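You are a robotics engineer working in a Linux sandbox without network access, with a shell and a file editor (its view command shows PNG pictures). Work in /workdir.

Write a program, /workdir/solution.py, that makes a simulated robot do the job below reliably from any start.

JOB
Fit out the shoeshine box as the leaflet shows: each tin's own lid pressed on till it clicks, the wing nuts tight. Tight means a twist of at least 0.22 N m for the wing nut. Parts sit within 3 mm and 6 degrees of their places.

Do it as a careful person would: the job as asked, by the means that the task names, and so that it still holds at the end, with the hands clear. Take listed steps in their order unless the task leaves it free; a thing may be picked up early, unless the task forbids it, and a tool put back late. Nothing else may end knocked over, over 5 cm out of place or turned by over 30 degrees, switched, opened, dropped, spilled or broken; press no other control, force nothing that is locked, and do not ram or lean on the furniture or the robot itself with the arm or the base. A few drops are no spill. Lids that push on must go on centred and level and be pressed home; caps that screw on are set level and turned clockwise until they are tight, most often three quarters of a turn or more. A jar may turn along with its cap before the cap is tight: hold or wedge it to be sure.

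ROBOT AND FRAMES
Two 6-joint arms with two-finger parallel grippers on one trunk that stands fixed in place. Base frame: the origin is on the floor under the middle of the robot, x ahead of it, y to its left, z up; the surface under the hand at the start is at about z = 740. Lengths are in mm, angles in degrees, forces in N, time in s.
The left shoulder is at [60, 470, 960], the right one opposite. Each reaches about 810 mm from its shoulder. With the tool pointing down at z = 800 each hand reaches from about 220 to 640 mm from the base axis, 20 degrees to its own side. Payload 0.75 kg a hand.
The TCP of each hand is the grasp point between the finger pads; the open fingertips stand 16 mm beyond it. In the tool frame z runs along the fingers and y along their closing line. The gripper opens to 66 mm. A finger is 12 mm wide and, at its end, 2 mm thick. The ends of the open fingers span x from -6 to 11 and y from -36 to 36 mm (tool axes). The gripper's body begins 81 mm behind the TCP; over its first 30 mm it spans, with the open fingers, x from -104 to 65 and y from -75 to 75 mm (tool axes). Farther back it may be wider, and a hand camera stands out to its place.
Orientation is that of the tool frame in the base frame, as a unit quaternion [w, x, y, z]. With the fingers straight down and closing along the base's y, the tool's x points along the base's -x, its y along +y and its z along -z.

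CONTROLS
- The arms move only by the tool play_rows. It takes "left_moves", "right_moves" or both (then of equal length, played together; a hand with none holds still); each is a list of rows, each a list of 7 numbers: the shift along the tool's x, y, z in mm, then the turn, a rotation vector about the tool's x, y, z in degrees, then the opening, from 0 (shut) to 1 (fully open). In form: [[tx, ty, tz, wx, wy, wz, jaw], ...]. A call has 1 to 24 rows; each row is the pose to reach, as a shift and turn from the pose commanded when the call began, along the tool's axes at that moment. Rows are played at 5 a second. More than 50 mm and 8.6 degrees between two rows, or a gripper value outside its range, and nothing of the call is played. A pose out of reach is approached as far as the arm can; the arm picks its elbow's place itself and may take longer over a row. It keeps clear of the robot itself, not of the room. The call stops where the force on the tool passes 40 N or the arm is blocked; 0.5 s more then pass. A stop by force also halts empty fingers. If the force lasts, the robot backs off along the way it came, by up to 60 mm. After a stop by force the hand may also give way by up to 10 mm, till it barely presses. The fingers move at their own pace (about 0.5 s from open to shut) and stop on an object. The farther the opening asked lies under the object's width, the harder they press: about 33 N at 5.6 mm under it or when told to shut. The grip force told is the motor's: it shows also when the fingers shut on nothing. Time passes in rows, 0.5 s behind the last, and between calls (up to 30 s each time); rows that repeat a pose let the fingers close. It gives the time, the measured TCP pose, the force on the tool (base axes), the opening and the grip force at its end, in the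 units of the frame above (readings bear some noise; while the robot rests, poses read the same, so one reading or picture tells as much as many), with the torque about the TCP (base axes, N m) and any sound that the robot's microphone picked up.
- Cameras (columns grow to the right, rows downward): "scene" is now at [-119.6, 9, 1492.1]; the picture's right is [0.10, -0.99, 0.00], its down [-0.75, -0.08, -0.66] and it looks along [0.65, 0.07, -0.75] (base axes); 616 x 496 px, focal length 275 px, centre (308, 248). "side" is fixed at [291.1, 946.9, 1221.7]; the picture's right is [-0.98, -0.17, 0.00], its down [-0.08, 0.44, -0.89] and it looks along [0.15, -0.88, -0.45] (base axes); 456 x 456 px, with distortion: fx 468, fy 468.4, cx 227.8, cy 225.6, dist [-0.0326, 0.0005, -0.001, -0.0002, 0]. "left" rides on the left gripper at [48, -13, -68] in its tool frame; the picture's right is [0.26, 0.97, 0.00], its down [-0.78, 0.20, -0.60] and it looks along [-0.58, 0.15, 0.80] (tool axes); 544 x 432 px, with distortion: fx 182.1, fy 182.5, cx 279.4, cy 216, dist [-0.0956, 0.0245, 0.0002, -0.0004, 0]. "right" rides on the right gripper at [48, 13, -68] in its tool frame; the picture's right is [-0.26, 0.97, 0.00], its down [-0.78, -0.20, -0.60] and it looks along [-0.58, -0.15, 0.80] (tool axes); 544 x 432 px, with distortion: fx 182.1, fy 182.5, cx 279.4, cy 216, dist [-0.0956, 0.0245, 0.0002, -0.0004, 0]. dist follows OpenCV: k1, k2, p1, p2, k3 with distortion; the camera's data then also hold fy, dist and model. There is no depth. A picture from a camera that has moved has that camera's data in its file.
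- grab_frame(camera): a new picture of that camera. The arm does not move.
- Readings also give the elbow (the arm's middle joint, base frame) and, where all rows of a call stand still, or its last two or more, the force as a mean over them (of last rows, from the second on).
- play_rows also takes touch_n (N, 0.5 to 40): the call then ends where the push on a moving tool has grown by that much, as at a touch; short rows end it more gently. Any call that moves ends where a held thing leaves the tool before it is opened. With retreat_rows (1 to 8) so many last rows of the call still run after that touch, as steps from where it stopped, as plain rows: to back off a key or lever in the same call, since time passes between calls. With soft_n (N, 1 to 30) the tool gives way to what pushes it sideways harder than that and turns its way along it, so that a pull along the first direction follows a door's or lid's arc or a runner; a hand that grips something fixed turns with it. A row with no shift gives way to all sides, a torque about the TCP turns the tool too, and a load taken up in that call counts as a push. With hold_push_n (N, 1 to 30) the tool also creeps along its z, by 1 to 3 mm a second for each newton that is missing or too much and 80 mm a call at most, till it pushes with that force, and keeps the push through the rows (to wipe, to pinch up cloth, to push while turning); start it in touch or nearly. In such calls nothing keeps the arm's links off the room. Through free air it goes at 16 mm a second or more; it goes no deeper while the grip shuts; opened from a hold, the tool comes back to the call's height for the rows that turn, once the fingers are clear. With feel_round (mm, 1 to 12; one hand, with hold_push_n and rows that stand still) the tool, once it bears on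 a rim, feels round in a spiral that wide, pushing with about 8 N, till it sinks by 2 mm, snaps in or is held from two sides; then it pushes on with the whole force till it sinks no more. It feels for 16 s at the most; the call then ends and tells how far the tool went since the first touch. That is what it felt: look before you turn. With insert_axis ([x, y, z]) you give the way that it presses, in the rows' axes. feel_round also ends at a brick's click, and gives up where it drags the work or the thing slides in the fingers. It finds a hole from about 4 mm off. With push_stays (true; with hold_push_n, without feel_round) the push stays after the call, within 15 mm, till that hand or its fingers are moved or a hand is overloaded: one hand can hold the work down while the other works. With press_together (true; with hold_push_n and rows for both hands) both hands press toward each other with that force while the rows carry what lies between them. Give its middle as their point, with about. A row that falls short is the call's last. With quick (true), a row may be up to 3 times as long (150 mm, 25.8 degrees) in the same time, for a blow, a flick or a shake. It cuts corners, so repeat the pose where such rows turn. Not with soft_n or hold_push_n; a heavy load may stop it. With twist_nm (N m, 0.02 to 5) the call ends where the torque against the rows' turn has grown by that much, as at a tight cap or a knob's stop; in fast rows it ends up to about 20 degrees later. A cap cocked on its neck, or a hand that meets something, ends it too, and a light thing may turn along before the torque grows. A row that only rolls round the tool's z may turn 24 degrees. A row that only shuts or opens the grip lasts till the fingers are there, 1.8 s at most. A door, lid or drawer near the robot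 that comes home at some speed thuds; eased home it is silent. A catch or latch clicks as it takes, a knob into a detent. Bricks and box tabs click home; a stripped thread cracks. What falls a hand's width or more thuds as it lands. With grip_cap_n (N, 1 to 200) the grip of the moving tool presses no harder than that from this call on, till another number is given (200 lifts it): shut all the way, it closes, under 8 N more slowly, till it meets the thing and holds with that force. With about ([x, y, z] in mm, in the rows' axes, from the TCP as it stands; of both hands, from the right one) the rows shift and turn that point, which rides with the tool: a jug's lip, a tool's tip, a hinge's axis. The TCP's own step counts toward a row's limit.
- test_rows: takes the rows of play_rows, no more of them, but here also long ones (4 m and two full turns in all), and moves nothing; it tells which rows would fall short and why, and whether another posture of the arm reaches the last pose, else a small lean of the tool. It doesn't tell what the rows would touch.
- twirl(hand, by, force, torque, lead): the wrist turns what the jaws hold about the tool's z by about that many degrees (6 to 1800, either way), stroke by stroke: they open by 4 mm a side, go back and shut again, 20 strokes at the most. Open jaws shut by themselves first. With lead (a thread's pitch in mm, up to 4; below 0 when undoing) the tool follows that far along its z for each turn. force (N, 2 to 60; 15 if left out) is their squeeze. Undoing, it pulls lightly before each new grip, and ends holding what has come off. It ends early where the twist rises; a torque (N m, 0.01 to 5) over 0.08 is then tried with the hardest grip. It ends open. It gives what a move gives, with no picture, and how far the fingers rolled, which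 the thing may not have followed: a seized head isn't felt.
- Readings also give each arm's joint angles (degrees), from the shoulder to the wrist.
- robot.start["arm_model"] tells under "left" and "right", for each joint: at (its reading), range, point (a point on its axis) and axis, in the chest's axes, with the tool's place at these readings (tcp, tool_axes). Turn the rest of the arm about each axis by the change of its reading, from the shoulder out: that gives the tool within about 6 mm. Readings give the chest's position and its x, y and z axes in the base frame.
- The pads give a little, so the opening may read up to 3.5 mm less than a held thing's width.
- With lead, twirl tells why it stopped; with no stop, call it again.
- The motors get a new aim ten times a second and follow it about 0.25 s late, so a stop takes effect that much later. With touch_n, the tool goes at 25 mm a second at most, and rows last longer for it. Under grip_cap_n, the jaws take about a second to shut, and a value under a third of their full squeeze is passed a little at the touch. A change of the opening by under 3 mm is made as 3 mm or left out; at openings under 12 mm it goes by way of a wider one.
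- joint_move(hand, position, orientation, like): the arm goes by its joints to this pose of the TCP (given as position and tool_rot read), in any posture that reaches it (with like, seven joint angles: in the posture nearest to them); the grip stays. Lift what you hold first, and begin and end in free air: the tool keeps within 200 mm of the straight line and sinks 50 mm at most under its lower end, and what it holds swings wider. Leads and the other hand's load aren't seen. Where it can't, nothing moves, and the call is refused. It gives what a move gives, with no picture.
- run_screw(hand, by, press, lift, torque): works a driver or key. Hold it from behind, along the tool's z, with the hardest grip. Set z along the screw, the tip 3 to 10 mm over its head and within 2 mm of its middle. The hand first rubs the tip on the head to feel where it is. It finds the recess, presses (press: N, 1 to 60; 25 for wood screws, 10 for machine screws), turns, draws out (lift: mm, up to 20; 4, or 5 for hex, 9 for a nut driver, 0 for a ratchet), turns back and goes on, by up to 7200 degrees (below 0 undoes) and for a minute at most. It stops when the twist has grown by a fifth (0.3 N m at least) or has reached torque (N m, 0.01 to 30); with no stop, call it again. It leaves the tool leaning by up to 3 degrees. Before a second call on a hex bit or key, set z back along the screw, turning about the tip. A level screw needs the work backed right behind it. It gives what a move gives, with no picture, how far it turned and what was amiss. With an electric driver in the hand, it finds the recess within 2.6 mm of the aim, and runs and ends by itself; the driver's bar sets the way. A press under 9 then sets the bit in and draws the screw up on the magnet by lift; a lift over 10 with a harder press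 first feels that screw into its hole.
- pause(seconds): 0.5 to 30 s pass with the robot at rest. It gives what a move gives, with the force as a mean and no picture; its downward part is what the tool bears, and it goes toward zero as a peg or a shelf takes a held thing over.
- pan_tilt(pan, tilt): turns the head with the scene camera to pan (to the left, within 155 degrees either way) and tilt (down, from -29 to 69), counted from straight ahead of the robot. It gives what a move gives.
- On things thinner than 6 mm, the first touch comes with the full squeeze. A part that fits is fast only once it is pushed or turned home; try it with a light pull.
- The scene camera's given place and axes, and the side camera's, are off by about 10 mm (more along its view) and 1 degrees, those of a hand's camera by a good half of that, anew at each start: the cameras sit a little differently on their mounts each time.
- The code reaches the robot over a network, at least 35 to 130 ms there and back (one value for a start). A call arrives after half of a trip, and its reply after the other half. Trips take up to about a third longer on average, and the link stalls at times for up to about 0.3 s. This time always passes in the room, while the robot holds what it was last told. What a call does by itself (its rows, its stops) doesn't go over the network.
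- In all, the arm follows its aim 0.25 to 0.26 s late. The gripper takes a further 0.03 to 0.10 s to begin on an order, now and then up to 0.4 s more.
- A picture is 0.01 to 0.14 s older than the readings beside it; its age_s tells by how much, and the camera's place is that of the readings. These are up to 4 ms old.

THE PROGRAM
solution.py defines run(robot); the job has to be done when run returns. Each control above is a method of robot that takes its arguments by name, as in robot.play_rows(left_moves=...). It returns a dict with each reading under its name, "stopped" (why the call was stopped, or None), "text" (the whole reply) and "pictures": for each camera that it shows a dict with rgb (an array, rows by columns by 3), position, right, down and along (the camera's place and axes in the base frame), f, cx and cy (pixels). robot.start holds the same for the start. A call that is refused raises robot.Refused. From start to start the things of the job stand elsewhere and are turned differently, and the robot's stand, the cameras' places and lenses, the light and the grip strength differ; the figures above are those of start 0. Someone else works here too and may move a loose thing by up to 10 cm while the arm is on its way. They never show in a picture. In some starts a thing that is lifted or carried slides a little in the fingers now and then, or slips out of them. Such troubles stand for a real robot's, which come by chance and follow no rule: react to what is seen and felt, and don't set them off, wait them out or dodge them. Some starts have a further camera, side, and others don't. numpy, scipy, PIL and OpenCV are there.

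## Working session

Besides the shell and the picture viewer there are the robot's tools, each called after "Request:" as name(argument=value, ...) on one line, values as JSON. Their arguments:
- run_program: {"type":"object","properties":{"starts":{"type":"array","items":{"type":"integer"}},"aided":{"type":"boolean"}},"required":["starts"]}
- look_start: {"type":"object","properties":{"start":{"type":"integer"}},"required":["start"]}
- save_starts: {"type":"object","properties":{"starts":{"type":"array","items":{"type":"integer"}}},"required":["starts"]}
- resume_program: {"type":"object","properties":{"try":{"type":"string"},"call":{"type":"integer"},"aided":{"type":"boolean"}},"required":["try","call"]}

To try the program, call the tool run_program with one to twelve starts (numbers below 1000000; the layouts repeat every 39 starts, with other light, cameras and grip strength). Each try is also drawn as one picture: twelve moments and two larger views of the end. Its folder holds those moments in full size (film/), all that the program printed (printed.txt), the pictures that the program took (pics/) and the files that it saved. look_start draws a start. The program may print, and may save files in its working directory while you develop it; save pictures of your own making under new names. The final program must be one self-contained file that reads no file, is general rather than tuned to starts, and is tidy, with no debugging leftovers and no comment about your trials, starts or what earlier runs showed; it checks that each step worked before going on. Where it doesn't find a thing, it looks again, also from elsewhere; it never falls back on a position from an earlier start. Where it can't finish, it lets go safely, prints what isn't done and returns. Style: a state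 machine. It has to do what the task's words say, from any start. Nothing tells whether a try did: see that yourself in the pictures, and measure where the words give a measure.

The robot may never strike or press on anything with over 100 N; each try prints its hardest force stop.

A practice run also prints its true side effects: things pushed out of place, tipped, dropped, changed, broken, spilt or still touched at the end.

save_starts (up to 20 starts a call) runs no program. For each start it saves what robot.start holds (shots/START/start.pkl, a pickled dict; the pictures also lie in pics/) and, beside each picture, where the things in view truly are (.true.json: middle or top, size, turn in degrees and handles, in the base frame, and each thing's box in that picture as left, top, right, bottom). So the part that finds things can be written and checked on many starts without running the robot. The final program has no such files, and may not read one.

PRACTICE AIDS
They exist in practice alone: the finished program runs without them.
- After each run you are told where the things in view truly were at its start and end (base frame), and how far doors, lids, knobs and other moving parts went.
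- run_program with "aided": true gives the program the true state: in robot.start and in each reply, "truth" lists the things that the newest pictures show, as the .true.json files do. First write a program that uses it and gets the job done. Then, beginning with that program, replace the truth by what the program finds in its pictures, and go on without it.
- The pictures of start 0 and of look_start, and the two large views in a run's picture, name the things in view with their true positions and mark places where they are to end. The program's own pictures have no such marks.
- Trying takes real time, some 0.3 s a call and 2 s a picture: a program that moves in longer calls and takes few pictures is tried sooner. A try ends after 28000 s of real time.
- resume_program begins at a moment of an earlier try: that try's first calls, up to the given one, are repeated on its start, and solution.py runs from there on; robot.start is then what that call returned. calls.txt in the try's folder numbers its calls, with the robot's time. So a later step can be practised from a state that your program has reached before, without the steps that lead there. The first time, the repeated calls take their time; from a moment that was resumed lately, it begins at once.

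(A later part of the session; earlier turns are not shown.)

```bash
cd /workdir && cat src/f_plan.py; cat exp/dbg.py
```

```text
# ---------------------------------------------------------------- choosing grasps and ways

SHUT = 0.0
HAND_MARGIN, ARM_MARGIN, TRAVEL_MARGIN = 2.0, 15.0, 14.0


def leaning(heading, lean):
    """The tool pointing down, then swung by lean about its closing line toward the heading."""
    return rz(heading) @ ry(-lean) @ DOWN


class Grasp(collections.namedtuple("Grasp", "tool width wide loose cost", defaults=[SHUT] * 4)):
    """A pose of the tool in a thing's frame, with the thing's width there and the openings to come and to go."""


def lifted(tool, height):
    """The tool drawn back upward, square to its closing line."""
    return shifted(tool, height * unit(EZ - tool[:3, 1] * tool[2, 1]))


def pinches(point, width, play, cost=0.0, most=45, rise=0.0, cant=0.0, yaw=0.0, slack=3.0):
    """Grasps at a point of an upright thing, with the tool swung about its closing line by up to most."""
    return [Grasp(pose(point, rx(cant)) @ pose(EZ * rise * abs(lean), leaning(yaw, lean)) @ pose(-PINCH), width,
                  min(FULL_OPENING, width + play), width + slack, cost + min((lean / 22) ** 2, 2 + abs(lean) / 15))
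            for lean in range(-most, most + 1, 5)]


def wing_pinches(rest):
    """Grasps of a lying nut by the tips of its wings, with the fingertips on the ground."""
    lying = resting("nut", *rest)
    grasps = [grasp._replace(tool=shifted(grasp.tool, 4.4 * EX * grasp.tool[0, 2])) for yaw in (0, 180)
              for grasp in pinches((at(lying, EZ * 14.5)[0], 0, 2.2), 35.5, 16, most=25, rise=0.08, yaw=yaw)]
    return [grasp._replace(tool=inv(lying) @ grasp.tool, cost=20 * (grasp.tool[0, 2] + 0.36) ** 2 + 2 * (grasp.tool[0, 0] < 0)) for grasp in grasps]


GRASPS = {
    "long": [grasp for x in (0, -25, 25) for grasp in pinches((x, 0, 23), 4, 14, cost=abs(x) / 15)],
    "short": [grasp for x in (-20, 20) for grasp in pinches((x, 0, 23), 4, 14)],
    "tin": pinches((0, 0, 18), 54.4, 12),
    "lid": pinches((0, 0, 4.2), 57.6, 12, rise=0.04),
    "bottle": pinches((0, 0, 70), 27.5, 20, most=60, slack=5),
    "dauber": pinches((0, 0, 64), 21, 24, most=60, slack=10),
    "bar": pinches((0, 0, 6.5), 54, 12),
    "nut": [grasp for yaw in (0, -15, 15, -30, 30) for grasp in pinches((0, 0, 4), 16.5, 14, (yaw / 15) ** 2, rise=0.055, yaw=yaw)],
    "pad": [grasp for x in (0, -25, 25, -45, 45)
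            for z, cant, cost in ((17, 0, 0), (19.5, 0, 1), (17, -7, 3), (17, 7, 3), (14, -14, 6), (14, 14, 6))
            for grasp in pinches((x, 0, z), 56, 10, cost + (x / 22) ** 2, cant=cant)],
}
RESCUES = {
    **{kind: [grasp for x in xs for yaw in (0, 180)
              for grasp in pinches((x, -0.2, 18), 36, 16, cost=abs(x) / 30, most=35, rise=0.07, cant=90, yaw=yaw)]
       for kind, xs in (("long", (-70, 70, -110, 110)), ("short", (-45, 45, -60, 60)))},
    "tin": pinches((0, 0, 6), 55.3, 12, cant=180) + pinches((0, 3, 7), 55.3, 12, cant=90, yaw=90) + pinches((0, 3, 7), 55.3, 12, cant=90, yaw=-90),
    "lid": pinches((0, 0, 6), 57.6, 12, rise=0.04, cant=180),
    "bottle": [grasp for yaw in (-90, 90) for grasp in pinches((0, 4, 38), 38.6, 20, cant=90, yaw=yaw, slack=5)],
    "dauber": [grasp for y, cant, yaw in ((2.5, 90, -90), (2.5, 90, 90), (0, 180, 0))
               for grasp in pinches((0, y, 40), 11.2, 20, cant=cant, yaw=yaw, slack=10)],
    "bar": [grasp for x in (-70, 70) for yaw in (0, 180) for grasp in pinches((x, 0, 8), 16, 16, cant=90, yaw=yaw)],
    "nut": [grasp for rest in RESTS["nut"] for grasp in wing_pinches(rest)],
    "pad": [grasp for x in (-25, 25) for yaw in (0, 180) for grasp in
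            pinches((x, 0, 18), 56, 10, cant=180, yaw=yaw) + pinches((x, 0, 18), 12.5, 16, cant=90, yaw=yaw)],
}
TWINS = {kind: [flat(0, 0, 0, yaw) for yaw in range(0, 360, 5 if kind in ROUND_KINDS else 180)] for kind in GRASPS}
Stance = collections.namedtuple("Stance", "cost twin tool drop", defaults=[0])
Plan = collections.namedtuple("Plan", "cost arm grasp pick place goal")
MEETING_ROOM = ((330, -120, 920), (520, 120, 1060))


class Goal:
    """Where a thing is to go: a pose on the table or in another thing, and the heights it may be let go from."""

    def __init__(self, parent, local, drops=(0,), grasps=None):
        self.parent, self.local, self.drops, self.grasps = parent, local, drops, grasps

    @property
    def T(self):
        return self.parent.T @ self.local if self.parent else self.local

    def admits(self, thing):
        """Whether a thing may be brought here as it lies in the hand."""
        return not self.grasps or any(grasp.tool[:3, 2] @ thing.local[2, :3] > 0.99 for grasp in self.grasps)


def strain(q):
    """How awkward a posture is: near the end of the reach, of a joint's range, or with a straight wrist."""
    short = vec(58 - q[2], 35 - q[4], q[4] - 105, abs(q[5]) - 135, abs(q[3]) - 70) / vec(9, 10, 6, 14, 20)
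    return float((np.maximum(short, 0) ** 2).sum())


class Planner:
    """Finds grasps and ways on which an arm and its load touch nothing."""

    def __init__(self, cell):
        self.cell = cell

    def obstacles(self, arm, but=(), other_arm=True):
        found = [(t.shape, t.T, 0.0) for t in self.cell.things if t.known and t.parent is not arm and t not in but]
        found += [(shape, T, 8.0) for shape, T in self.cell.other(arm).bodies() if other_arm]
        return found + [(TRUNK_SHAPE, np.eye(4), 10.0)]

    @staticmethod
    def clearance(arm, q, opening, obstacles, enough, load=None):
        """The least gap, up to enough, between the arm at the readings q and the table or an obstacle."""
        bodies = [body + (margin,) for body, margin in zip(arm.bodies(q, opening), (0, HAND_MARGIN, ARM_MARGIN))]
        if load:
            bodies.append((load.shape, bodies[0][1] @ load.local, 0))
        for shape, T, margin in bodies:
            enough = min(enough, (shape.points @ T[2, :3]).min() + T[2, 3] - TABLE_Z - margin + 2 * (margin == 0))
            for other, place, more in obstacles:
                if enough < 0:
                    return enough
                enough = gap_between(shape, T, other, place, enough + margin + more) - margin - more
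        return enough

    @staticmethod
    def stances(arm, grasp, place, twins):
        """The twins of a thing at place with which the arm reaches a grasp and above it, the easiest first."""
        found = []
        for twin in twins:
            tool = place @ twin @ grasp.tool
            q = arm.joints(tool) if tool[2, 2] < -0.4 else None
            above = None if q is None else arm.joints(raised(tool, 60 if tool[2, 3] < TABLE_Z + 140 else 30))
            if above is not None and abs(above - q).max() < 60:
                found.append(Stance(max(strain(q), strain(above)), twin, tool))
        return sorted(found, key=lambda stance: stance.cost)

    def best_stance(self, arm, stances, opening, obstacles, bound, wanted, drops=(0,)):
        """Of some stances the cheapest under bound, counting gaps under wanted and the height to let go from."""
        best = None
        for stance in stances:
            for drop in drops:
                cost, q = stance.cost + 0.6 * (drop - drops[0]), arm.joints(raised(stance.tool, drop))
                if cost >= bound or q is None:
                    break
                gap = self.clearance(arm, q, opening, obstacles, wanted)
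                for height in (25, 50):
                    above = arm.joints(lifted(stance.tool, drop + height))
                    if gap > 0.3 and above is not None:
                        gap = self.clearance(arm, above, opening, obstacles, gap)
                cost += 8 * (1 - gap / wanted) ** 2
                if gap > 0.3 and cost < bound:
                    bound, best = cost, Stance(cost, stance.twin, stance.tool, drop)
                if gap < -0.6 * (drops[-1] - drop) - 3:
                    break
        return best

    def placing(self, arm, thing, grasp, goal, bound=25.0):
        """The best stance to let a thing go at a goal."""
        stances = self.stances(arm, grasp, goal.T, TWINS["tin" if thing.kind == "nut" else thing.kind]) if bound > 0 else []
        return self.best_stance(arm, stances, grasp.loose, self.obstacles(arm, [thing]), bound, 3.0, goal.drops)

    def choose(self, arm, thing, goal=None, bound=25.0):
        """The best way to take a thing and bring it to a goal, or just to take it; or None."""
        obstacles, best = self.obstacles(arm, [thing]), None
        grasps = goal and goal.grasps or GRASPS[thing.kind]
        if thing.fallen:
            grasps = RESCUES[thing.kind] + grasps * bool(goal)
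        for grasp in sorted(grasps, key=lambda g: g.cost):
            if thing.parent and thing.kind in ("tin", "lid"):
                grasp = grasp._replace(wide=grasp.width + 5)
            picks = self.stances(arm, grasp, thing.T, TWINS[thing.kind]) if grasp.cost < bound else []
            if not picks:
                continue
            cost, place = grasp.cost, None
            if goal is not None:
                place = self.placing(arm, thing, grasp, goal, bound - cost - picks[0].cost)
                if place is None:
                    continue
                cost += place.cost
            pick = self.best_stance(arm, picks, grasp.wide, obstacles, bound - cost, 4.0)
            if pick is not None:
                bound = cost + pick.cost
                best = Plan(bound, arm, grasp, pick, place, goal)
        return best

    def takeovers(self, giver, taker, thing, goal):
        """Grasps for one hand on a thing that the other holds, as (cost, grasp, twin), the best for a goal first."""
        hold, found = inv(thing.local), []
        for grasp in GRASPS[thing.kind]:
            place = goal and self.placing(taker, thing, grasp, goal)
            for twin in TWINS[thing.kind][::3 if thing.kind in ROUND_KINDS else 1]:
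                tool = twin @ grasp.tool
                if -0.97 < tool[:3, 2] @ hold[:3, 2] < 0.7:
                    gap = min(gap_between(a, hold, b, tool, 14) for a in (fingers_shape(round(giver.width + 8)), HAND_SHAPE)
                              for b in (fingers_shape(round(grasp.wide)), HAND_SHAPE))
                    found += [(grasp.cost + (place.cost if place else 15) - gap / 2, grasp, twin)] * (gap > 5)
        return sorted(found, key=lambda entry: entry[0])

    def meeting(self, thing, goal):
        """A plan for the other hand to take the held thing over in the air; its goal is the thing's pose there. Or None."""
        giver, taker, hold, plans = thing.parent, self.cell.other(thing.parent), inv(thing.local), []
        for cost, grasp, twin in self.takeovers(giver, taker, thing, goal)[:20]:
            tool = twin @ grasp.tool
            axes = (tool[:3, 2] + hold[:3, 2], tool[:3, 2] - hold[:3, 2])
            level = Rotation.align_vectors((-EZ, SIDE[taker.hand] * EY), [unit(axis) for axis in axes])[0].as_matrix()
            for _ in range(60):
                T = pose(RANDOM.uniform(*MEETING_ROOM), turn(RANDOM.normal(0, 18, 3)) @ level) @ pose(-thing.shape.middle)
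                qs = [arm.joints(T @ part @ pose((0, 0, -back))) for arm, part in ((giver, hold), (taker, tool)) for back in (0, 60)]
                if not any(q is None for q in qs):
                    plans.append(Plan(cost + max(map(strain, qs)), taker, grasp, Stance(0, twin, T @ tool), None, Goal(None, T)))
        for plan in sorted(plans, key=lambda plan: plan.cost)[:200]:
            q, still = giver.joints(plan.goal.T @ hold), self.obstacles(giver)
            forearm = giver.bodies(q)[2] + (8.0,)
            if (self.clearance(giver, q, giver.width, still, 21, thing) > 20 and
                    self.clearance(taker, taker.joints(plan.pick.tool), plan.grasp.wide, self.obstacles(taker, [thing], False) + [forearm], 16) > 15):
                return plan
        return None

    def bedding(self, arm):
        """A tool pose that lays the held thing on a free spot, handy to take again; a nut so that it tips onto its foot."""
        thing, found = arm.held, []
        for x, y, heading, lean in RANDOM.uniform((300, -550, -180, -55), (650, 550, 180, 55), (8000, 4)):
            tool = pose(R=leaning(heading, lean))
            T = tool @ thing.local
            middle, lowest = at(T, thing.shape.middle), at(T, thing.shape.points)[:, 2].min()
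            tool = shifted(tool, vec(x - middle[0], y - middle[1], TABLE_Z - lowest))
            q = arm.joints(raised(tool, 4))
            if q is not None and arm.joints(raised(tool, 60)) is not None:
                cost = (middle[2] - lowest) / 2 + 2 * T[:3, 2] @ unit(tool[:3, 3] - SHOULDER[arm.hand])
                found.append((strain(q) + (tilt_of(T) / 4 - 20 if thing.kind == "nut" and tilt_of(T) < 38 else cost), tool, q))
        obstacles = [(shape, T, more + 20 * (shape is not SHAPES["table"])) for shape, T, more in self.obstacles(arm)]
        free = (entry for entry in sorted(found, key=lambda entry: entry[0]) if self.clearance(arm, entry[2], arm.grasp.wide, obstacles, 5, thing) > 4)

        def effort(entry):
            with thing.imagined(None, entry[1] @ thing.local):
                plan = self.choose(arm, thing) if thing.fallen else None
                return entry[0] + (plan.cost if plan else 20 * thing.fallen)
        return min(itertools.islice(free, 10), key=effort, default=(0, None))[1]

    def poke(self, arm, thing, point):
        """The best stance for the shut fingertips on a point of a thing (base frame), or None."""
        obstacles, best, bound = self.obstacles(arm, [thing] + [t for t in self.cell.things if t.kind == "tin"]), None, 25.0
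        for lean in sorted(range(-55, 56, 5), key=abs):
            tip = vec(2.4 - 5 * np.sign(lean), 0, 16)
            grasp = Grasp(pose(R=leaning(0, lean)) @ pose(-tip), cost=(lean / 15) ** 2)
            stances = [stance._replace(cost=stance.cost + grasp.cost)
                       for stance in self.stances(arm, grasp, pose(point), TWINS["tin"][::2])]
            best = self.best_stance(arm, stances, SHUT, obstacles, bound, 5.0) or best
            bound = best.cost if best else bound
        return best

    def vantage(self, point, eyes):
        """An empty hand and a free pose from which it sees a point well, from another side than these eyes did."""
        working = [(shape, T) for arm in self.cell.arms.values() if arm.held for shape, T in arm.bodies()]
        screens = [(shape, inv(T)) for shape, T in working + [(t.shape, t.T) for t in self.cell.things if t.known]
                   if shape.distance(at(inv(T), point)[None], 1) > 0.5]
        lowest = TABLE_Z + max([min(2 * t.shape.radius, 100) + 25 for t in self.cell.things if not t.known] + [0])
        found = []
        for arm in [arm for arm in self.cell.arms.values() if not arm.held]:
            away = point - SHOULDER[arm.hand]
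            obstacles = self.obstacles(arm) + [(shape, raised(T, by), 0.0) for shape, T in working for by in (-50, 50)]
            for heading, lean, roll, far in RANDOM.uniform((-90, -30, -90, 60), (90, 70, 90, 220), (250, 4)):
                T = pose(point, leaning(math.degrees(math.atan2(away[1], away[0])) + heading, lean) @ rz(roll)) @ pose((-15, 0, -far))
                q, eye = arm.joints(T), at(T, arm.camera.local[:3, 3])
                if q is not None and T[2, 3] > lowest:
                    hidden = any(shape.hides(at(back, eye), at(back, point)[None], 2)[0] for shape, back in screens)
                    alike = max([unit(eye - point) @ unit(other - point) - 0.7 for other in eyes] + [0])
                    found.append((strain(q) + far / 30 + 5 * hidden + 25 * alike - 2 * unit(eye - point)[2], arm, T, q, obstacles))
        for _, arm, T, q, obstacles in sorted(found, key=lambda entry: entry[0]):
            if self.clearance(arm, q, FULL_OPENING, obstacles, 21) > 20:
                return arm, T
        raise Trouble("no hand gets a look there")

    def sweep(self, arm, start, end):
        """Joint readings from start to end, so close that each step fits in a row."""
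        poses = [arm.tool_at(start + (end - start) * share) for share in np.linspace(0, 1, 9)]
        steps = [unstep(inv(a) @ b) for a, b in zip(poses, poses[1:])]
        count = math.ceil(8 * max(max(norm(d[:3]) / 32, norm(d[3:]) / 5.8) for d in steps) + 1e-6)
        return [start + (end - start) * (k + 1) / count for k in range(count)]

    def way(self, arm, T, opening, room=TRAVEL_MARGIN):
        """A free path to the tool pose T: up as far as needed, across, and down. None if there is none."""
        obstacles, load, ends = self.obstacles(arm), arm.held, (arm.T, T)
        gaps = [self.clearance(arm, q, opening, obstacles, room, load) for q in (arm.q, arm.joints(T))]

        def free(q):
            here = arm.tool_at(q)
            margin = min(room, *(gap - 2 + room / 120 * norm(unstep(inv(end) @ here) * vec(1, 1, 1, 2, 2, 2))
                                 for gap, end in zip(gaps, ends)))
            return self.clearance(arm, q, opening, obstacles, margin + 1, load) > margin

        def leg(end, height, freedom):
            rise = max(0.0, height - end[2, 3])
            inward = unit((SHOULDER[arm.hand] - end[:3, 3]) * vec(1, 1, 0))
            off = unit(EZ + freedom * vec(*RANDOM.normal(0, 0.8, 2), 0)) * RANDOM.uniform(10, 70)
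            bend = shifted(end, off if freedom else EZ * rise)
            aside = freedom * (inward * RANDOM.uniform(0, 120) + vec(*RANDOM.normal(0, 25, 2), 0))
            swing = freedom * (np.cross(EZ, inward) * RANDOM.uniform(0, 20) + EZ * RANDOM.normal(0, 15))
            top = pose(bend[:3, 3] + EZ * max(0.0, height - bend[2, 3]) + aside, turn(swing) @ end[:3, :3])
            parts = [arm.line(bend, 24, end) if rise or freedom else [], arm.line(top, 24, bend) if freedom else []]
            if None not in parts and all(free(q) for q in (parts[0] + parts[1])[::-1]):
                return [arm.joints(end)] + parts[0] + parts[1]
            return None

        for freedom, tries in ((0, 1), (0.5, 4), (1, 8)):
            for height in np.repeat(np.arange(min(end[2, 3] for end in ends), TABLE_Z + 360, 25), tries):
                up = leg(ends[0], height, freedom * RANDOM.integers(2))
                down = up and leg(ends[1], height, freedom * RANDOM.integers(2))
                across = down and self.sweep(arm, arm.q if len(up) == 1 else up[-1], down[-1])
                if across and all(free(across[k]) for k in RANDOM.permutation(len(across))):
                    return up[1:] + across + down[-2::-1]
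        return self.way(arm, T, opening, room / 2) if room > 5 else None

    def travel(self, arm, T, opening=None):
        opening = arm.opening if opening is None else opening
        path = None if arm.joints(T) is None else self.way(arm, T, max(opening, arm.width))
        if path is None:
            raise Trouble(f"the {arm.hand} arm has no free way")
        arm.follow(path, opening)
def fs(f): return '-' if f is None else '%.2f/%.0f%s'%(f.score,f.amount,'W' if f.doubt[0]>1 else '')
def f1(v): return '('+' '.join('%.1f'%x for x in v)+')'
JOB=[None]
def true_of(job,thing):
    """truth of the thing: relative to box when in it"""
    R=job.cell.robot; c=at(thing.T,thing.shape.middle)
    ts=[t for t in R.last_truth if kind_of(t['name'])==thing.kind and (thing.colour is None or thing.colour in t['name'])]
    if not ts: return ''
    t=min(ts,key=lambda t:norm(vec(*t['centre'])-c)); b=[t for t in R.last_truth if 'box' in t['name']]
    if b and thing.parent is not None: return 'true in box %s tilt %s'%(f1(at(inv(tpose(b[0])),vec(*t['centre'][:2],t['foot_top_z'][0]))),t['tilt'])
    return 'true %s yaw %s tilt %s'%(t['centre'],t['yaw'],t['tilt'])
_advance=Job.advance
def _adv(self):
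    JOB[0]=self; s=self.state; t=time.process_time()
    if s.name in('PLAN','INSERT','VERIFY','MOVE_BOX','RECOVER'): keep(self)
    n=BASE[0]+len(LOG)-1; r=_advance(self); x=''
    if s.name=='PLAN' and r.name=='APPROACH':
        p=self.leg; x='%s at %s -> %s %s cost %.1f lean %.0f drop %s'%(self.thing.name,f1(self.thing.T[:3,3]),p.goal and ('box' if p.goal.parent else f1(p.goal.T[:3,3])),p.arm.hand,p.cost,180-tilt_of(p.grasp.tool),p.place and p.place.drop)
    if r.name=='MOVE_BOX': x='%s %.0f -> %s %.0f pull %d'%(f1(self.box.T[:2,3]),yaw_of(self.box.T),f1(self.haul.goal[:2,3]),yaw_of(self.haul.goal),len(self.haul.pull))
    if s.name=='MOVE_BOX' and self.box.known: x='%s %.1f %s'%(f1(self.box.T[:2,3]),yaw_of(self.box.T),true_of(self,self.box))
    if s.name in('SURVEY','LOOK_OVER','SEARCH'): x='missing %s'%[t.name for t in self.things if not t.known]*any(not t.known for t in self.things)
    if s.name in('VERIFY','SET_DOWN','SCREW','SLIDE') and self.thing.known: x='%s %s'%(f1(self.misfit(self.task)) if self.task.thing and self.task.thing.known else f1(self.thing.T[:3,3]),true_of(self,self.thing))
    note('== [%d-%d] t%.0f cpu%.0f %s -> %s %s'%(n,BASE[0]+len(LOG)-1,self.cell.robot.clock,time.process_time()-t,s.name,r.name,x))
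    return r
Job.advance=_adv
_m2=Cell.measure
FITS=[]
def _m3(self,view,thing,*a,**k):
    f=_m2(self,view,thing,*a,**k); FITS.append((thing,f)); return f
Cell.measure=_m3
_look=Cell.look
def _lk(self,arm,*things):
    if not things: return _look(self,arm)
    del FITS[:]; before=things[-1].local; r=_look(self,arm,*things); th=things[-1]; j=JOB[0]; x=''
    if j and th.parent and j.leg and th is j.thing and j.leg.goal and j.leg.goal.parent:
        o=inv(j.leg.goal.T)@th.T
        if norm(o[:2,3])<20: x='seat %s tilt %.1f'%(f1(o[:3,3]),tilt_of(o))
    say('  look',arm.hand[0] if arm else 'h',' '.join(t.kind+' '+fs(f) for t,f in FITS),'d',f1(unstep(inv(before)@th.local)),x,'w%.1f'%arm.width if arm else '')
    return r
Cell.look=_lk
_ver=Hands.verify
def _vf(self,th,b):
    del RATES[:]
    try: _ver(self,th,b)
    finally: say('  verify',th.kind,' '.join('%.2f'%r for r in RATES),'d',th.known and f1(unstep(inv(b)@th.local)))
RATES=[]
_rate=Finder.rate
def _rt(self,*a):
    r=_rate(self,*a); RATES.append(r[0]); return r
Finder.rate=_rt
Hands.verify=_vf
_find_all=Finder.find_all
def _fa(self,things,views,near=None):
    miss=[t for t in things if not t.known]; _find_all(self,things,views,near)
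    if miss and JOB[0] and JOB[0].state.name!='SURVEY': say('  refind',[(t.name,t.known and f1(t.T[:2,3])) for t in miss])
Finder.find_all=_fa
_tighten=Hands.tighten
def _tg(self,arm,idle):
    t0,q0=arm.twist,arm.q[5]; r=_tighten(self,arm,idle); say('  tighten idle %.2f from %.2f to %.2f in %.0f deg'%(idle,t0,arm.twist,arm.q[5]-q0),r); return r
Hands.tighten=_tg
def upgrade(job):
    job.finder.ghosts=getattr(job.finder,'ghosts',[])
    job.cell.sounds=getattr(job.cell,'sounds',[])
    job.hands.helper=getattr(job.hands,'helper',None)
    job.handed=getattr(job,'handed',False)
    for a in job.cell.arms.values(): a.grasp=getattr(a,'grasp',job.leg.grasp if job.leg else None)
    for t in job.cell.things: t.last=getattr(t,'last',None)
    for t in job.tasks:
        for k,v in dict(seat=t.goal.local,nudges=0,presses=0,first_sound=0).items():
            if not hasattr(t,k): setattr(t,k,v)
    return job
_locate=Finder.locate
def _lc(self,thing,views,near=None):
    t=time.process_time(); r=_locate(self,thing,views,near); R=self.cell.robot
    ts=[(q['centre'],q['tilt']) for q in R.last_truth if kind_of(q['name'])==thing.kind and (thing.colour is None or thing.colour in q['name'])]
    say('  locate',thing.name,len(views),'merit %.2f'%r[0],r[1] is not None and '%s tilt %.0f yaw %.0f'%(f1(at(r[1],thing.shape.middle)),tilt_of(r[1]),math.degrees(math.atan2(r[1][1,2],r[1][0,2]))),r[2],'cpu %.0f'%(time.process_time()-t),'true',ts); return r
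Finder.locate=_lc
def _wrap(name):
    f=getattr(Job,name)
    def g(self):
        try: return f(self)
        except Trouble: raise
        except Exception: traceback.print_exc(file=sys.stdout); note(traceback.format_exc()); raise
    setattr(Job,name,g)
for _s in State:
    if _s.name!='DONE': _wrap(_s.name.lower())
```

```bash
cd /workdir && cat src/h_layout.py; cat tmp/st1.py; cat tmp/st1_0.txt | tail -n 3
```

```text
# ---------------------------------------------------------------- where the box and the parts are to go

FIXED_KINDS = ("table", "leaflet", "rack", "rest")
BOX_HALF = vec(153, 86)
STUD_HOLD, STUD_GRASP = vec(2.4, 0, 11), Grasp(None, 5.8)
NUT_REACH, HAUL_REACH, RELAY_COST = 562.0, 735.0, 5.0
Landing = collections.namedtuple("Landing", "cost T blockers")
Haul = collections.namedtuple("Haul", "near far pull goal")


def reach(arm, point):
    return norm((point - SHOULDER[arm.hand])[:2])


def cheapest(plans):
    return min(filter(None, plans), key=lambda plan: plan.cost, default=None)


def footprint(thing):
    """Points on a thing's edges, as far as they are low enough to be in the box's way."""
    points = at(thing.T, thing.shape.probes)
    return points[points[:, 2] < TABLE_Z + STUD_Z]


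def box_gap(T, points, end_margin=0.0):
    """How far points are from the box standing at T, seen from above."""
    over = abs(at(inv(T), points)[:, :2]) - BOX_HALF - vec(end_margin, 0)
    return float(np.linalg.norm(np.maximum(over, 0), axis=1).min())


def between(A, B, pace):
    """Poses after A up to B, about pace mm or a quarter as many degrees apart."""
    way, twist = B[:3, 3] - A[:3, 3], rotvec(A[:3, :3].T @ B[:3, :3])
    count = math.ceil(max(norm(way), 4 * norm(twist)) / pace + 1e-6)
    return [pose(A[:3, 3] + way * k / count, A[:3, :3] @ turn(twist * k / count)) for k in range(1, count + 1)]


class Layout:
    """Decides where the box is to stand, how it gets there, and by which hands and stops a part goes."""

    def __init__(self, cell, planner):
        self.cell, self.planner, self.arms = cell, planner, list(cell.arms.values())
        self.box, self.bar = cell.first("box"), cell.first("bar")

    def standing(self):
        """What stands or lies on the table beside the box."""
        return [t for t in self.cell.things if t.known and not t.parent and t.kind not in ("table", "box")]

    def stud_ends(self, T):
        """For each arm the x, in the frame of the box at T, of the stud on its side."""
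        return {arm: -SIDE[arm.hand] * STUD_X * np.sign(T[1, 0]) for arm in self.arms}

    def landings(self):
        """Poses for the box in which both hands reach into it and work its nuts from above, the best first."""
        across = 90 if abs(wrap(yaw_of(self.box.T) - 90)) < 55 else -90
        places = [flat(x, y, TABLE_Z, across + swing) for x in range(420, 520, 10) for y in range(-60, 90, 10)
                  for swing in range(-20, 26, 5)]
        shorts = [t for t in self.standing() if t.kind == "short"]
        prints, found = {thing: footprint(thing) for thing in self.standing()}, []
        for T in [self.box.T] + places:
            reaches = [reach(arm, at(T, (x, 0, 0))) for arm, x in self.stud_ends(T).items()]
            if max(reaches) > NUT_REACH + 6 * (T is self.box.T):
                continue
            cost = sum((max(0.0, r - 510) / 30) ** 2 for r in reaches) + (wrap(yaw_of(T) - 90, 180) / 15) ** 2
            cost += ((T[1, 3] - 5) / 50) ** 2 + (max(0.0, T[0, 3] - 440) / (25 if across > 0 else 45)) ** 2
            if len(shorts) == 2:
                arm = min(self.arms, key=lambda arm: reach(arm, shorts[0].T[:3, 3]))
                wrist = at(T, (-CROSS_X * np.sign(self.stud_ends(T)[arm]), 150 * np.sign(T[1, 0]), 0))
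                cost += min(14.0, (max(0.0, reach(arm, wrist) - 545) / 16) ** 2)
            blockers = []
            for thing, points in prints.items():
                gap = box_gap(T, points, 8 * (thing.kind in ROUND_KINDS))
                if thing.kind in FIXED_KINDS or thing.kind in DIVIDERS:
                    cost += 99 * (gap < 10) + (thing.kind == "long") * (max(0.0, 90 - gap) / 14) ** 2
                elif thing is self.bar:
                    blockers += [thing] * (gap < 12 or box_gap(T, at(thing.T, corners((-25, 25), (-27, 27), [0]))) < 31)
                elif gap < 24:
                    blockers.append(thing)
            cost += 3.0 * (T is not self.box.T) + sum({"bar": 5.0, "pad": 8.0}.get(t.kind, 1.5) for t in blockers)
            if cost < 60:
                found.append(Landing(cost, T, blockers))
        return sorted(found, key=lambda landing: landing.cost)

    @staticmethod
    def stud_tool(arm, T, x, lean):
        """The tool's pose when it pinches the stud at x of the box at T, pointing away from its shoulder."""
        away = T[:3, :3].T @ (at(T, (x, 0, 0)) - SHOULDER[arm.hand])
        return T @ pose((x, 0, 135), leaning(math.degrees(math.atan2(away[1], away[0])), lean)) @ pose(-STUD_HOLD)

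    def stud_path(self, arm, x, poses, leans):
        """Readings that keep a hand on a stud through these poses of the box; None if it can't."""
        path = [arm.joints(self.stud_tool(arm, T, x, lean)) for T, lean in zip(poses, leans)]
        return None if any(q is None for q in path) else path

    def stud_leans(self, arm, x, poses, firsts=range(0, 65, 5)):
        """How a hand on a stud is to lean through these poses of the box, as steadily as it can."""
        best, least = None, math.inf
        for first, last in itertools.product(firsts, range(0, 65, 5)):
            cost, leans = ((first - last) / 8) ** 2 + (first / 30) ** 2, np.linspace(first, last, len(poses))
            above = [raised(poses[0], 40)] if len(firsts) > 1 else [poses[0]]
            path = cost < least and self.stud_path(arm, x, above + poses, np.r_[first, leans])
            if path and cost + max(map(strain, path)) < least:
                best, least = leans, cost + max(map(strain, path))
        if best is None:
            raise Trouble(f"the {arm.hand} hand can't follow the box")
        return best

    def touched(self, poses, margin):
        """The things that the box would come too near in these poses."""
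        return [t for t in self.standing() if any(gap_between(self.box.shape, T, t.shape, t.T, margin) < margin for T in poses)]

    def haul(self, goal):
        """The box's way to goal. If its far stud is out of reach, its near end is lifted and drawn in first."""
        start, ends = self.box.T, self.stud_ends(goal)
        near, far = sorted(self.arms, key=lambda arm: at(start, (ends[arm], 0, 0))[0])
        inward = start[:3, 0] * np.sign(ends[near])
        draw = next(d for d in range(0, 400, 10) if reach(far, at(start, (ends[far], 0, 0)) + inward * d) < HAUL_REACH
                    or at(start, (ends[near], 0, 0))[0] + inward[0] * d < 250)
        pull, heel = [start], pose((BOX_HALF[0] * np.sign(ends[far]), 0, 0))
        for tilt in (5, 8, 11, 14) if draw else ():
            tipped = start @ heel @ pose(R=ry(tilt * np.sign(ends[far]))) @ inv(heel)
            pull = [start] + between(start, tipped, 8) + between(tipped, shifted(tipped, inward * draw), 12)
            if not self.touched(pull[len(pull) // 3:], 7):
                break
        return Haul((near, ends[near]), (far, ends[far]), pull, goal)

    def carry(self, start, goal):
        """The box's poses from start to goal, lifted no higher than it takes to clear what is in between."""
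        for lift in (10, 32, 55, 85, 115):
            up = flat(*start[:2, 3], max(TABLE_Z + lift, start[2, 3]), yaw_of(start))
            across = between(up, raised(goal, lift), 12)
            if not self.touched(across, 9):
                break
        down = between(across[-1], raised(goal, 8), 10) + between(raised(goal, 8), goal, 3)
        return between(start, up, 6) + across + down

    def spots(self, thing, keep_out):
        """Free places (x, y, z, yaw) on the table with their costs, outside the box's poses keep_out."""
        length, width = thing.shape.high[:2]
        radius = width if thing.kind in ("bar", "pad") else length
        yaws = range(0, 180, 10) if radius < length else [0]
        spots = np.array(list(itertools.product(range(260, 720, 15), range(-570, 571, 15), [TABLE_Z], yaws)))
        along = np.linspace(radius - length, length - radius, 1 + int((length - radius) / 15))[:, None, None]
        points = spots[:, :3] + along * np.column_stack([np.cos(np.radians(spots[:, 3])), np.sin(np.radians(spots[:, 3])), 0 * spots[:, 3]])
        gaps = np.where((abs(at(inv(self.cell.first("table").T), points)[..., :2]) < TABLE_HALF - radius - 8).all(2), 60.0, 0)
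        for shape, T in [(t.shape, t.T) for t in self.standing() if t is not thing] + [(self.box.shape, T) for T in keep_out]:
            over = abs(at(inv(T), points) - shape.middle)[..., :2] - (shape.high - shape.middle)[:2]
            gaps = np.minimum(gaps, np.linalg.norm(np.maximum(over, 0), axis=2) - radius - 14 * (shape is self.box.shape))
        free = gaps.min(0) > 16
        return spots[free], ((60 - gaps.min(0)[free]) / 25) ** 2

    @staticmethod
    def few(spots, costs, count):
        """Goals at the cheapest few of some places, well apart."""
        chosen = []
        for spot in spots[np.argsort(costs)[:2000]]:
            if len(chosen) < count and all(norm(spot - other) > 40 for other in chosen):
                chosen.append(spot)
        return [Goal(None, flat(*spot)) for spot in chosen]

    @staticmethod
    def stretch(arm, spots, origin=None):
        """The cost of places far out in an arm's reach, or too near for a hand that leans to reach origin."""
        far = np.linalg.norm(spots[:, :2] - SHOULDER[arm.hand][:2], axis=1)
        least = 300 if origin is None or reach(arm, origin) < 650 else reach(arm, origin) - 110
        return (np.maximum(far - 540, 0) / 50) ** 2 + (np.maximum(least - far, 0) / 30) ** 2

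    def direct(self, thing, goal, bound=25.0):
        return cheapest(self.planner.choose(arm, thing, goal, bound) for arm in self.arms)

    def aside(self, thing, keep_out, shunned=None):
        """A plan to stand a thing out of the box's way, and well away from shunned; failing that, to pick it up if it has fallen."""
        spots, costs = self.spots(thing, keep_out)
        costs = costs + np.linalg.norm(spots[:, :3] - thing.T[:3, 3], axis=1) / 120
        if shunned:
            costs += np.maximum(220 - np.linalg.norm(spots[:, :3] - shunned.T[:3, 3], axis=1), 0) / 25
        plans = []
        for arm in self.arms:
            if thing.kind not in DIVIDERS and self.planner.choose(arm, thing):
                for goal in self.few(spots, costs + self.stretch(arm, spots, thing.T[:3, 3]), 6):
                    plans.append(self.planner.choose(arm, thing, goal))
                    if plans[-1] and plans[-1].cost < 4:
                        break
        return cheapest(plans) or (self.direct(thing, None) if thing.fallen else None)

    def make_way(self, thing, goal):
        """For a thing that no hand gets to its goal: the neighbour, or else the thing, to move first, with its plan."""
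        others = [t for t in self.standing() if t is not thing and t.kind in GRASPS and t.kind not in DIVIDERS]
        for other in sorted(others, key=lambda t: gap_between(t.shape, t.T, thing.shape, thing.T, 300))[:4]:
            with other.imagined(None, None):
                helps = self.route(thing, goal)
            if helps and (plan := self.aside(other, [self.box.T], thing)):
                return other, plan
        return thing, self.aside(thing, [self.box.T], thing)

    def way_in(self, thing):
        """The free shift after which a thing that is too far out, or hemmed in, is easiest to take."""
        others, table = [t for t in self.standing() + [self.box] if t is not thing and t.known], self.cell.first("table")

        def gap(T):
            return min(gap_between(thing.shape, T, t.shape, t.T, 12) for t in others)

        def cost(way):
            end = shifted(thing.T, way)
            if (abs((inv(table.T) @ end)[:2, 3]) > TABLE_HALF - 30).any() or min(map(gap, between(thing.T, end, 20))) < gap(thing.T) - 1:
                return math.inf
            arm = min(self.arms, key=lambda arm: reach(arm, end[:3, 3]))
            with thing.imagined(None, end):
                plan = self.planner.choose(arm, thing)
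            return (plan.cost if plan else 30) + reach(arm, end[:3, 3]) / 40 + norm(way) / 60 - gap(end) / 4
        return min((rz(heading) @ EX * length for heading in range(0, 360, 30) for length in (35, 70)), key=cost)

    def put_away(self, arm, goals):
        """A plan to bring the held thing to the first of some goals that the hand gets it to, or else onto a free spot."""
        thing, held = arm.held, arm.grasp._replace(tool=inv(arm.held.local))
        if thing.kind == "short":
            goals = goals + self.free_slots()
        elif thing.kind != "long":
            spots, costs = self.spots(thing, [self.box.T] * self.box.known)
            goals = goals + self.few(spots, costs + np.linalg.norm(spots[:, :2] - thing.T[:2, 3], axis=1) / 120 + self.stretch(arm, spots), 12)
        return next((Plan(place.cost, arm, arm.grasp, None, place, goal) for goal in goals
                     if (place := self.planner.placing(arm, thing, held, goal))), None)

    def free_slots(self):
        taken = [t.T for t in self.cell.things if t.kind == "short" and t.known and t.parent is self.box]
        slots = [Goal(self.box, flat(x, 0, DECK_Z, 90)) for x in (-CROSS_X, CROSS_X) if self.box.known]
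        return [slot for slot in slots if all(norm((slot.T - T)[:3, 3]) > 30 for T in taken)]

    def stops(self, thing, giver, taker):
        """Places where one hand may leave a thing for another, or for itself to take it anew."""
        if thing.kind == "short":
            return self.free_slots()
        if thing.kind in ("long", "bar"):
            return []
        spots, costs = self.spots(thing, [self.box.T])
        if self.bar.known and (thing.kind == "nut" or not self.bar.parent and thing.kind in ("tin", "lid", "bottle")):
            on_bar = at(self.bar.T, [(x, 0, BAR_HEIGHT) for x in (-100, -70, -20, 0, 20, 70, 100)])
            spots, costs = np.vstack([spots, np.pad(on_bar, ((0, 0), (0, 1)))]), np.r_[costs, np.ones(len(on_bar))]
        return self.few(spots, costs + self.stretch(giver, spots, thing.T[:3, 3]) + self.stretch(taker, spots), 5)

    def route(self, thing, goal):
        """The plan for a thing's next leg: straight to its goal, or to a stop if that makes both ends much easier."""
        best = None if thing.fallen and goal.grasps else self.direct(thing, goal)
        if thing.fallen:
            return best or self.aside(thing, [self.box.T])
        least = best.cost if best else 40.0
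        if least < RELAY_COST + (10 if thing.kind == "short" else 1):
            return best
        picks = {arm: self.planner.choose(arm, thing) for arm in self.arms}
        places = {arm: min((grasp.cost + stance.cost for grasp in goal.grasps or GRASPS[thing.kind]
                            if (stance := self.planner.placing(arm, thing, grasp, goal, least - RELAY_COST - grasp.cost))),
                           default=math.inf) for arm in self.arms}
        pairs = [(picks[giver].cost + places[taker] + RELAY_COST, giver, taker)
                 for giver in self.arms for taker in self.arms if picks[giver]]
        for floor, giver, taker in sorted(pairs, key=lambda pair: pair[0]):
            for stop in self.stops(thing, giver, taker) if floor < least - 1 else ():
                first = floor < least - 2 and self.planner.choose(giver, thing, stop, least - RELAY_COST - places[taker])
                if first:
                    with thing.imagined(None, stop.T @ first.place.twin):
                        second = self.planner.choose(taker, thing, goal, least - RELAY_COST - first.cost)
                    if second:
                        best, least = first, first.cost + second.cost + RELAY_COST
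        return best
from rp import *
from dev import *
runs=[r for p in ('035*','038*','043*','044*','03[2-4]*') for r in surveys(p)]
part=int(sys.argv[1]); out={}
_c=Finder.candidates; _e=Finder.edge_score; C=[]
def c(s,t,si,n):
    r=_c(s,t,si,n)
    if len(si)>1: C.extend([[t.kind,t.colour,v,T,None] for v,T in r])
    return r
def e(s,t,T,v,d):
    r=_e(s,t,T,v,d)
    for x in C:
        if x[3] is T: x[4]=r
    return r
Finder.candidates=c; Finder.edge_score=e
_fa=Finder.find_all; V=[]
def fa(s,t,v,n=None): V[:]=v; return _fa(s,t,v,n)
Finder.find_all=fa
for run in runs[part::2]:
    del C[:]
    job=Job(Replay(run)); job.survey(); F=[]
    for t in job.things:
        if t.known and t.kind in GRASPS:
            fits=[job.cell.measure(v,t,take=False) for v in V]
            F.append((t.kind,t.colour,t.T,[f and (f.score,f.amount) for f in fits]))
    out[run]=(list(C),F); pickle.dump(out,open(f'tmp/st1_{part}.pkl','wb')); print(run,flush=True)
035_start121
035_start123
035_start125
```

```bash
cd /workdir && cat src/d_skins.py
```

```text
# ---------------------------------------------------------------- finding things by their colours

# Each paint beside the table's: log lightness, red over green, green over blue; then the spread of each.
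PAINTS = {
    "table": (0.0, 0.0, 0.0, 0.16, 0.022, 0.026),
    "wear": (0.03, 0.12, 0.11, 0.13, 0.08, 0.08),
    "teak": (-0.43, 0.38, 0.34, 0.28, 0.055, 0.1),
    "cedar": (-0.02, 0.34, 0.31, 0.13, 0.04, 0.06),
    "pine": (0.08, 0.19, 0.29, 0.27, 0.05, 0.08),
    "ply": (-0.15, 0.22, 0.29, 0.24, 0.035, 0.055),
    "black": (-0.85, 0.04, 0.03, 0.22, 0.03, 0.035),
    "lacquer": (-0.6, 0.04, 0.02, 0.22, 0.025, 0.03),
    "brown": (-0.58, 0.3, 0.17, 0.18, 0.08, 0.08),
    "tan": (-0.23, 0.36, 0.26, 0.2, 0.1, 0.11),
    "cream": (0.38, 0.045, 0.24, 0.13, 0.035, 0.055),
    "ivory": (0.4, 0.04, 0.11, 0.14, 0.028, 0.055),
    "white": (0.36, 0.04, 0.03, 0.15, 0.025, 0.04),
    "steel": (-0.3, 0.07, 0.09, 0.25, 0.05, 0.08),
    "blue": (-0.22, -0.33, -0.46, 0.22, 0.14, 0.12),
    "red": (-0.42, 1.0, 0.07, 0.25, 0.24, 0.05),
    "beech": (-0.29, 0.18, 0.22, 0.22, 0.045, 0.07),
    "bristle": (-0.48, 0.145, 0.1, 0.17, 0.04, 0.04),
    "brass": (-0.45, 0.15, 0.42, 0.4, 0.06, 0.2),
}
ANY_COLOUR = 10.0
PLAIN_PAINTS = {"box": "teak", "bar": "cedar", "rack": "ply", "rest": "pine", "long": "pine", "short": "pine",
                "nut": "brass", "leaflet": "white"}
BACKDROPS = {DECK_SHAPE: "teak", **{SHAPES[kind]: paint for kind, paint in PLAIN_PAINTS.items()}}

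# How things lie (tilt, spin) when they have fallen over on level ground.
UPRIGHT = (0, 0)
RESTS = {"long": [(90, 90)], "short": [(90, 90)], "tin": [(180, 0), (90, 0)], "lid": [(180, 0)], "bottle": [(90, 0)],
         "dauber": [(85.5, 0), (180, 0)], "bar": [(90, 90)], "nut": [(98.5, 73.6), (98.5, 106.4)], "pad": [(180, 0), (90, 90)]}


def likeness(colours, paint):
    """How densely the colours of a paint (or of one paint for each spot) lie at these colours."""
    mean, spread = np.split(np.asarray(paint, np.float32), 2, axis=-1)
    return 1 / (1 + (((colours - mean) / spread) ** 2).sum(-1) / 6) ** 4 / spread.prod(-1)


def bareness(colours):
    return likeness(colours, PAINTS["table"]) + 0.12 * likeness(colours, PAINTS["wear"])


def resting(kind, tilt, spin):
    """The pose on the ground of a thing that is spun about its own axis and then tipped over."""
    R, shape = ry(tilt) @ rz(spin), SHAPES[kind]
    return pose(-np.r_[(R @ shape.middle)[:2], (shape.points @ R[2]).min()], R) if tilt else np.eye(4)


class Skin:
    """Painted spots on a thing as it rests, and spots round it where the table should show."""

    def __init__(self, kind, rest, bands, top=(), count=80, halo=7.0):
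        """bands gives the paints up to each height, top those of the top face out to each radius."""
        self.rest = resting(kind, *rest)
        shape, random = SHAPES[kind], np.random.default_rng(1)
        hulls = [ConvexHull(solid) for solid in shape.solids]
        faces = np.vstack([hull.points[hull.simplices] for hull in hulls])
        normals = np.vstack([hull.equations[:, :3] for hull in hulls])
        areas = np.linalg.norm(np.cross(faces[:, 1] - faces[:, 0], faces[:, 2] - faces[:, 0]), axis=1)
        areas *= np.maximum(0, 1 + 1.5 * normals @ self.rest[2, :3])
        drawn = random.choice(len(faces), 3 * count, p=areas / areas.sum())
        points, normals = np.einsum("nk,nkd->nd", random.dirichlet([1.3] * 3, len(drawn)), faces[drawn]), normals[drawn]
        paints = [next(paint for radius, paint in top if norm(p[:2]) < radius) if top and n[2] > 0.9
                  else next(paint for height, paint in bands if p[2] < height) for p, n in zip(points, normals)]
        kept = [k for k, p in enumerate(points + 0.5 * normals) if paints[k] and shape.distance(p[None], 1) > 0.2][:count]
        self.paints = np.array([PAINTS[paints[k]] for k in kept], np.float32)
        self.points, self.normals = at(self.rest, points[kept]), normals[kept] @ self.rest[:3, :3].T

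        body = at(self.rest, shape.points)
        hull = ConvexHull(body[:, :2])
        sides = body[hull.simplices, :2]
        lengths = np.linalg.norm(sides[:, 0] - sides[:, 1], axis=1)
        drawn = random.choice(len(sides), 48, p=lengths / lengths.sum())
        outward, behind = hull.equations[drawn, :2], np.arange(len(drawn)) % 2
        rim = np.einsum("nk,nkd->nd", random.dirichlet([1, 1], len(drawn)), sides[drawn]) + halo * outward
        self.halo = np.column_stack([rim, behind * body[:, 2].max()])
        self.halo_normals = np.column_stack([outward * (1 - 2 * behind[:, None]), 0 * behind])
        self.extent = float(np.linalg.norm(body[:, :2], axis=1).max())
        self.width = 2 * float(-hull.equations[:, 2].max())
        self.glossy = kind in ("tin", "lid")
        self.turns = 40 if kind == "leaflet" else 360 if rest[0] % 180 else 180 * (kind not in ROUND_KINDS)


class Sight:
    """A view made ready for a search: its colours beside the table's, and how far it sees past known things."""

    def __init__(self, view, screens):
        self.view, self.eye = view, view.frame().T
        self.rays = view.rays(np.stack(np.meshgrid(np.arange(0, view.width, 3), np.arange(0, view.height, 3)), -1))
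        self.depth = np.full(self.rays.shape[:2], np.inf, np.float32)
        self.backdrop = np.full(self.depth.shape + (6,), 9.0, np.float32)
        for screen in screens:
            self.cover(*screen)
        sinking = self.rays @ self.eye[2, :3]
        reach = (self.eye[2, 3] - TABLE_Z) / np.maximum(-sinking, 1e-3)
        spots = at(self.eye, self.rays * reach[..., None])
        bare = (reach < self.depth) & (abs(spots[..., 0] - 510) < 190) & (abs(spots[..., 1]) < 570)
        self.usable = bare.sum() > 100
        self.colours = np.log(view.tone + 0.04) @ np.array([[1 / 3, 1, 0], [1 / 3, -1, 1], [1 / 3, 0, -1]], np.float32)
        samples = self.colours[::3, ::3][bare | ~self.usable]
        table = np.diag(np.percentile(samples, (55, 25, 25), axis=0))
        for _ in range(6):
            table = np.average(samples, 0, likeness(samples - table, PAINTS["table"]))
        self.colours -= table.astype(np.float32)
        self.burnt = np.where(view.tone[..., 1] > 0.95, 5 * ANY_COLOUR, 0)
        backdrop = cv2.resize(self.backdrop, (view.width, view.height), interpolation=cv2.INTER_NEAREST)
        self.bare = np.minimum(bareness(self.colours) + likeness(self.colours, backdrop), np.where(self.burnt, ANY_COLOUR, np.inf))

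    def cover(self, shape, T, margin):
        """Put in a known shape at the pose T (camera's frame)."""
        middle, back = at(T, shape.middle), inv(T)
        across = np.linalg.norm(np.cross(self.rays, middle), axis=2) / np.linalg.norm(self.rays, axis=2)
        near = across < shape.radius + 3 * margin
        if near.any():
            found = np.full(self.depth.shape, np.inf)
            found[near] = shape.depths(back[:3, 3], self.rays[near] @ back[:3, :3].T, margin + 1.5)
            self.backdrop[found < self.depth] = PAINTS.get(BACKDROPS.get(shape), 9.0)
            self.depth = np.minimum(self.depth, found)

    def locate(self, points):
        """The pixels (rows, columns) of points in the camera's frame, and which of them can be seen."""
        pixels = self.view.project(points)
        seen = (points[..., 2] > 12) & self.view.inside(pixels)
        u, v = np.moveaxis(np.where(seen[..., None], pixels + 0.5, 0).astype(np.int32), -1, 0)
        return (v, u), seen & (points[..., 2] < self.depth[(v + 1) // 3, (u + 1) // 3])

    def agreement(self, skin, places, count=None):
        """For each place (x, y, z, yaw): the votes for a skin there, and the share of it that can be seen."""
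        back, angles = inv(self.eye), np.radians(places[:, 3:])
        cos, sin = np.cos(angles), np.sin(angles)

        def turned(v):
            return np.stack([cos * v[:, 0] - sin * v[:, 1], sin * v[:, 0] + cos * v[:, 1], 0 * cos + v[:, 2]], -1)

        toward = self.eye[:3, 3] - places[:, :3]
        toward /= np.linalg.norm(toward, axis=1, keepdims=True)
        facing = np.maximum(np.einsum("hnd,hd->hn", turned(skin.normals[:count]), toward), 0)
        facing /= facing.sum(1, keepdims=True) + 1e-6
        index, seen = self.locate(at(back, places[:, None, :3] + turned(skin.points[:count])))
        paints, bare = skin.paints[:count], self.bare[index]
        like = likeness(self.colours[index], paints) + self.burnt[index] * (paints[:, 0] > 0.3)
        votes = ((like - bare - 0.5 * ANY_COLOUR) / (like + bare + ANY_COLOUR) * facing * seen).sum(1)
        share = (facing * seen).sum(1)
        if skin.glossy:
            votes = np.maximum(votes, 0.25 * votes)
        if count is None and skin.turns != 40:
            facing = np.einsum("hnd,hd->hn", turned(skin.halo_normals), toward) > -0.05
            index, seen = self.locate(at(back, places[:, None, :3] + turned(skin.halo)))
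            covered = ANY_COLOUR / (self.bare[index] + ANY_COLOUR)
            votes -= 0.8 * share * (covered * facing * seen).sum(1) / ((facing * seen).sum(1) + 3)
        return votes, share


def poll(sights, skin, places, count=None):
    """The mean vote of several sights for each place; it fades where little of the skin is seen."""
    votes, shares = np.zeros(len(places)), np.full(len(places), 0.4)
    for sight in sights:
        points = at(inv(sight.eye), places[:, :3])
        near = (points[:, 2] > 0) & sight.view.inside(sight.view.project(points), -150)
        vote, share = sight.agreement(skin, places[near], count)
        votes[near] += vote
        shares[near] += share
    return votes / shares


def leading(places, votes, count):
    """The places with the most votes, but only a part of them from any one patch of the table."""
    places = places[np.argsort(-votes)]
    patches = places[:, :2] // 70 @ (1, 100)
    order = np.argsort(patches, kind="stable")
    rank = np.empty(len(places))
    rank[order] = np.arange(len(places)) - np.searchsorted(patches[order], patches[order])
    return places[rank < count / 15][:count]


def seek(sights, skin, allowed, heights=(TABLE_Z,), count=5):
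    """The best few poses for a skin, with their votes, wherever allowed(points) lets it be."""
    pitch = float(np.clip(skin.width / 4, 4.5, 20))
    swing = min(30.0, 1.5 * math.degrees(pitch / skin.extent))
    spots = corners(np.arange(200, 900, pitch), np.arange(-700, 700, pitch), heights)
    spots = spots[allowed(spots)]
    yaws = np.arange(-skin.turns / 2, skin.turns / 2 + 1e-3, swing)
    places = np.column_stack([np.repeat(spots, len(yaws), 0), np.tile(yaws, len(spots))]).astype(np.float32)
    for used, kept in ((4, 8000), (16, 900), (None, 300)):
        if len(places):
            parts = np.array_split(places, 1 + len(places) // 20000)
            places = leading(places, np.hstack([poll(sights, skin, part, used) for part in parts]), kept)
    found = []
    while len(places) and len(found) < count:
        close = np.linalg.norm(places[:, :2] - places[0, :2], axis=1) < 4 * pitch
        close &= abs(wrap(places[:, 3] - places[0, 3], max(skin.turns, 180))) < 3 * swing
        group, places = places[close][:6], places[~close]
        for scale in (0.5, 0.25, 0.12):
            jitter = RANDOM.normal(size=(60, 4)) * vec(pitch, pitch, 10 * (len(heights) > 1), min(swing, skin.turns)) * scale
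            group = np.vstack([group, np.resize(group, jitter.shape) + jitter])
            votes = poll(sights, skin, group)
            group = group[np.argsort(-votes)[:6]]
        found.append((float(votes.max()), flat(*group[0]) @ skin.rest))
    return [entry for entry in found if entry[0] > max(vote for vote, _ in found) - 0.3]


DISC_PAINTS = {"black": ("black", "black", "lacquer"), "brown": ("brown", "brown", "tan"), "neutral": ("steel", "cream", "ivory")}


@functools.lru_cache(maxsize=None)
def skin_of(kind, colour=None, rest=UPRIGHT):
    if kind == "tin":
        band, polish, _ = DISC_PAINTS[colour]
        return Skin(kind, rest, ((13, band), (99, "steel")), ((99, polish),))
    if kind == "lid":
        lacquer = DISC_PAINTS[colour][2]
        return Skin(kind, rest, ((99, lacquer if rest[0] > 45 else None),), ((0 if colour == "neutral" else 14, None), (99, lacquer)))
    if kind == "bottle":
        body = "white" if colour == "blue" else "brown"
        return Skin(kind, rest, ((12, body), (45, None), (65, body), (99, colour)))
    if kind == "dauber":
        return Skin(kind, rest, ((68.3, "beech"), (99, "bristle")))
    if kind == "pad":
        return Skin(kind, rest, ((21, "teak"), (99, "black")))
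    return Skin(kind, rest, ((999, PLAIN_PAINTS[kind]),), count=160 if kind in ("box", "leaflet") else 80)
```

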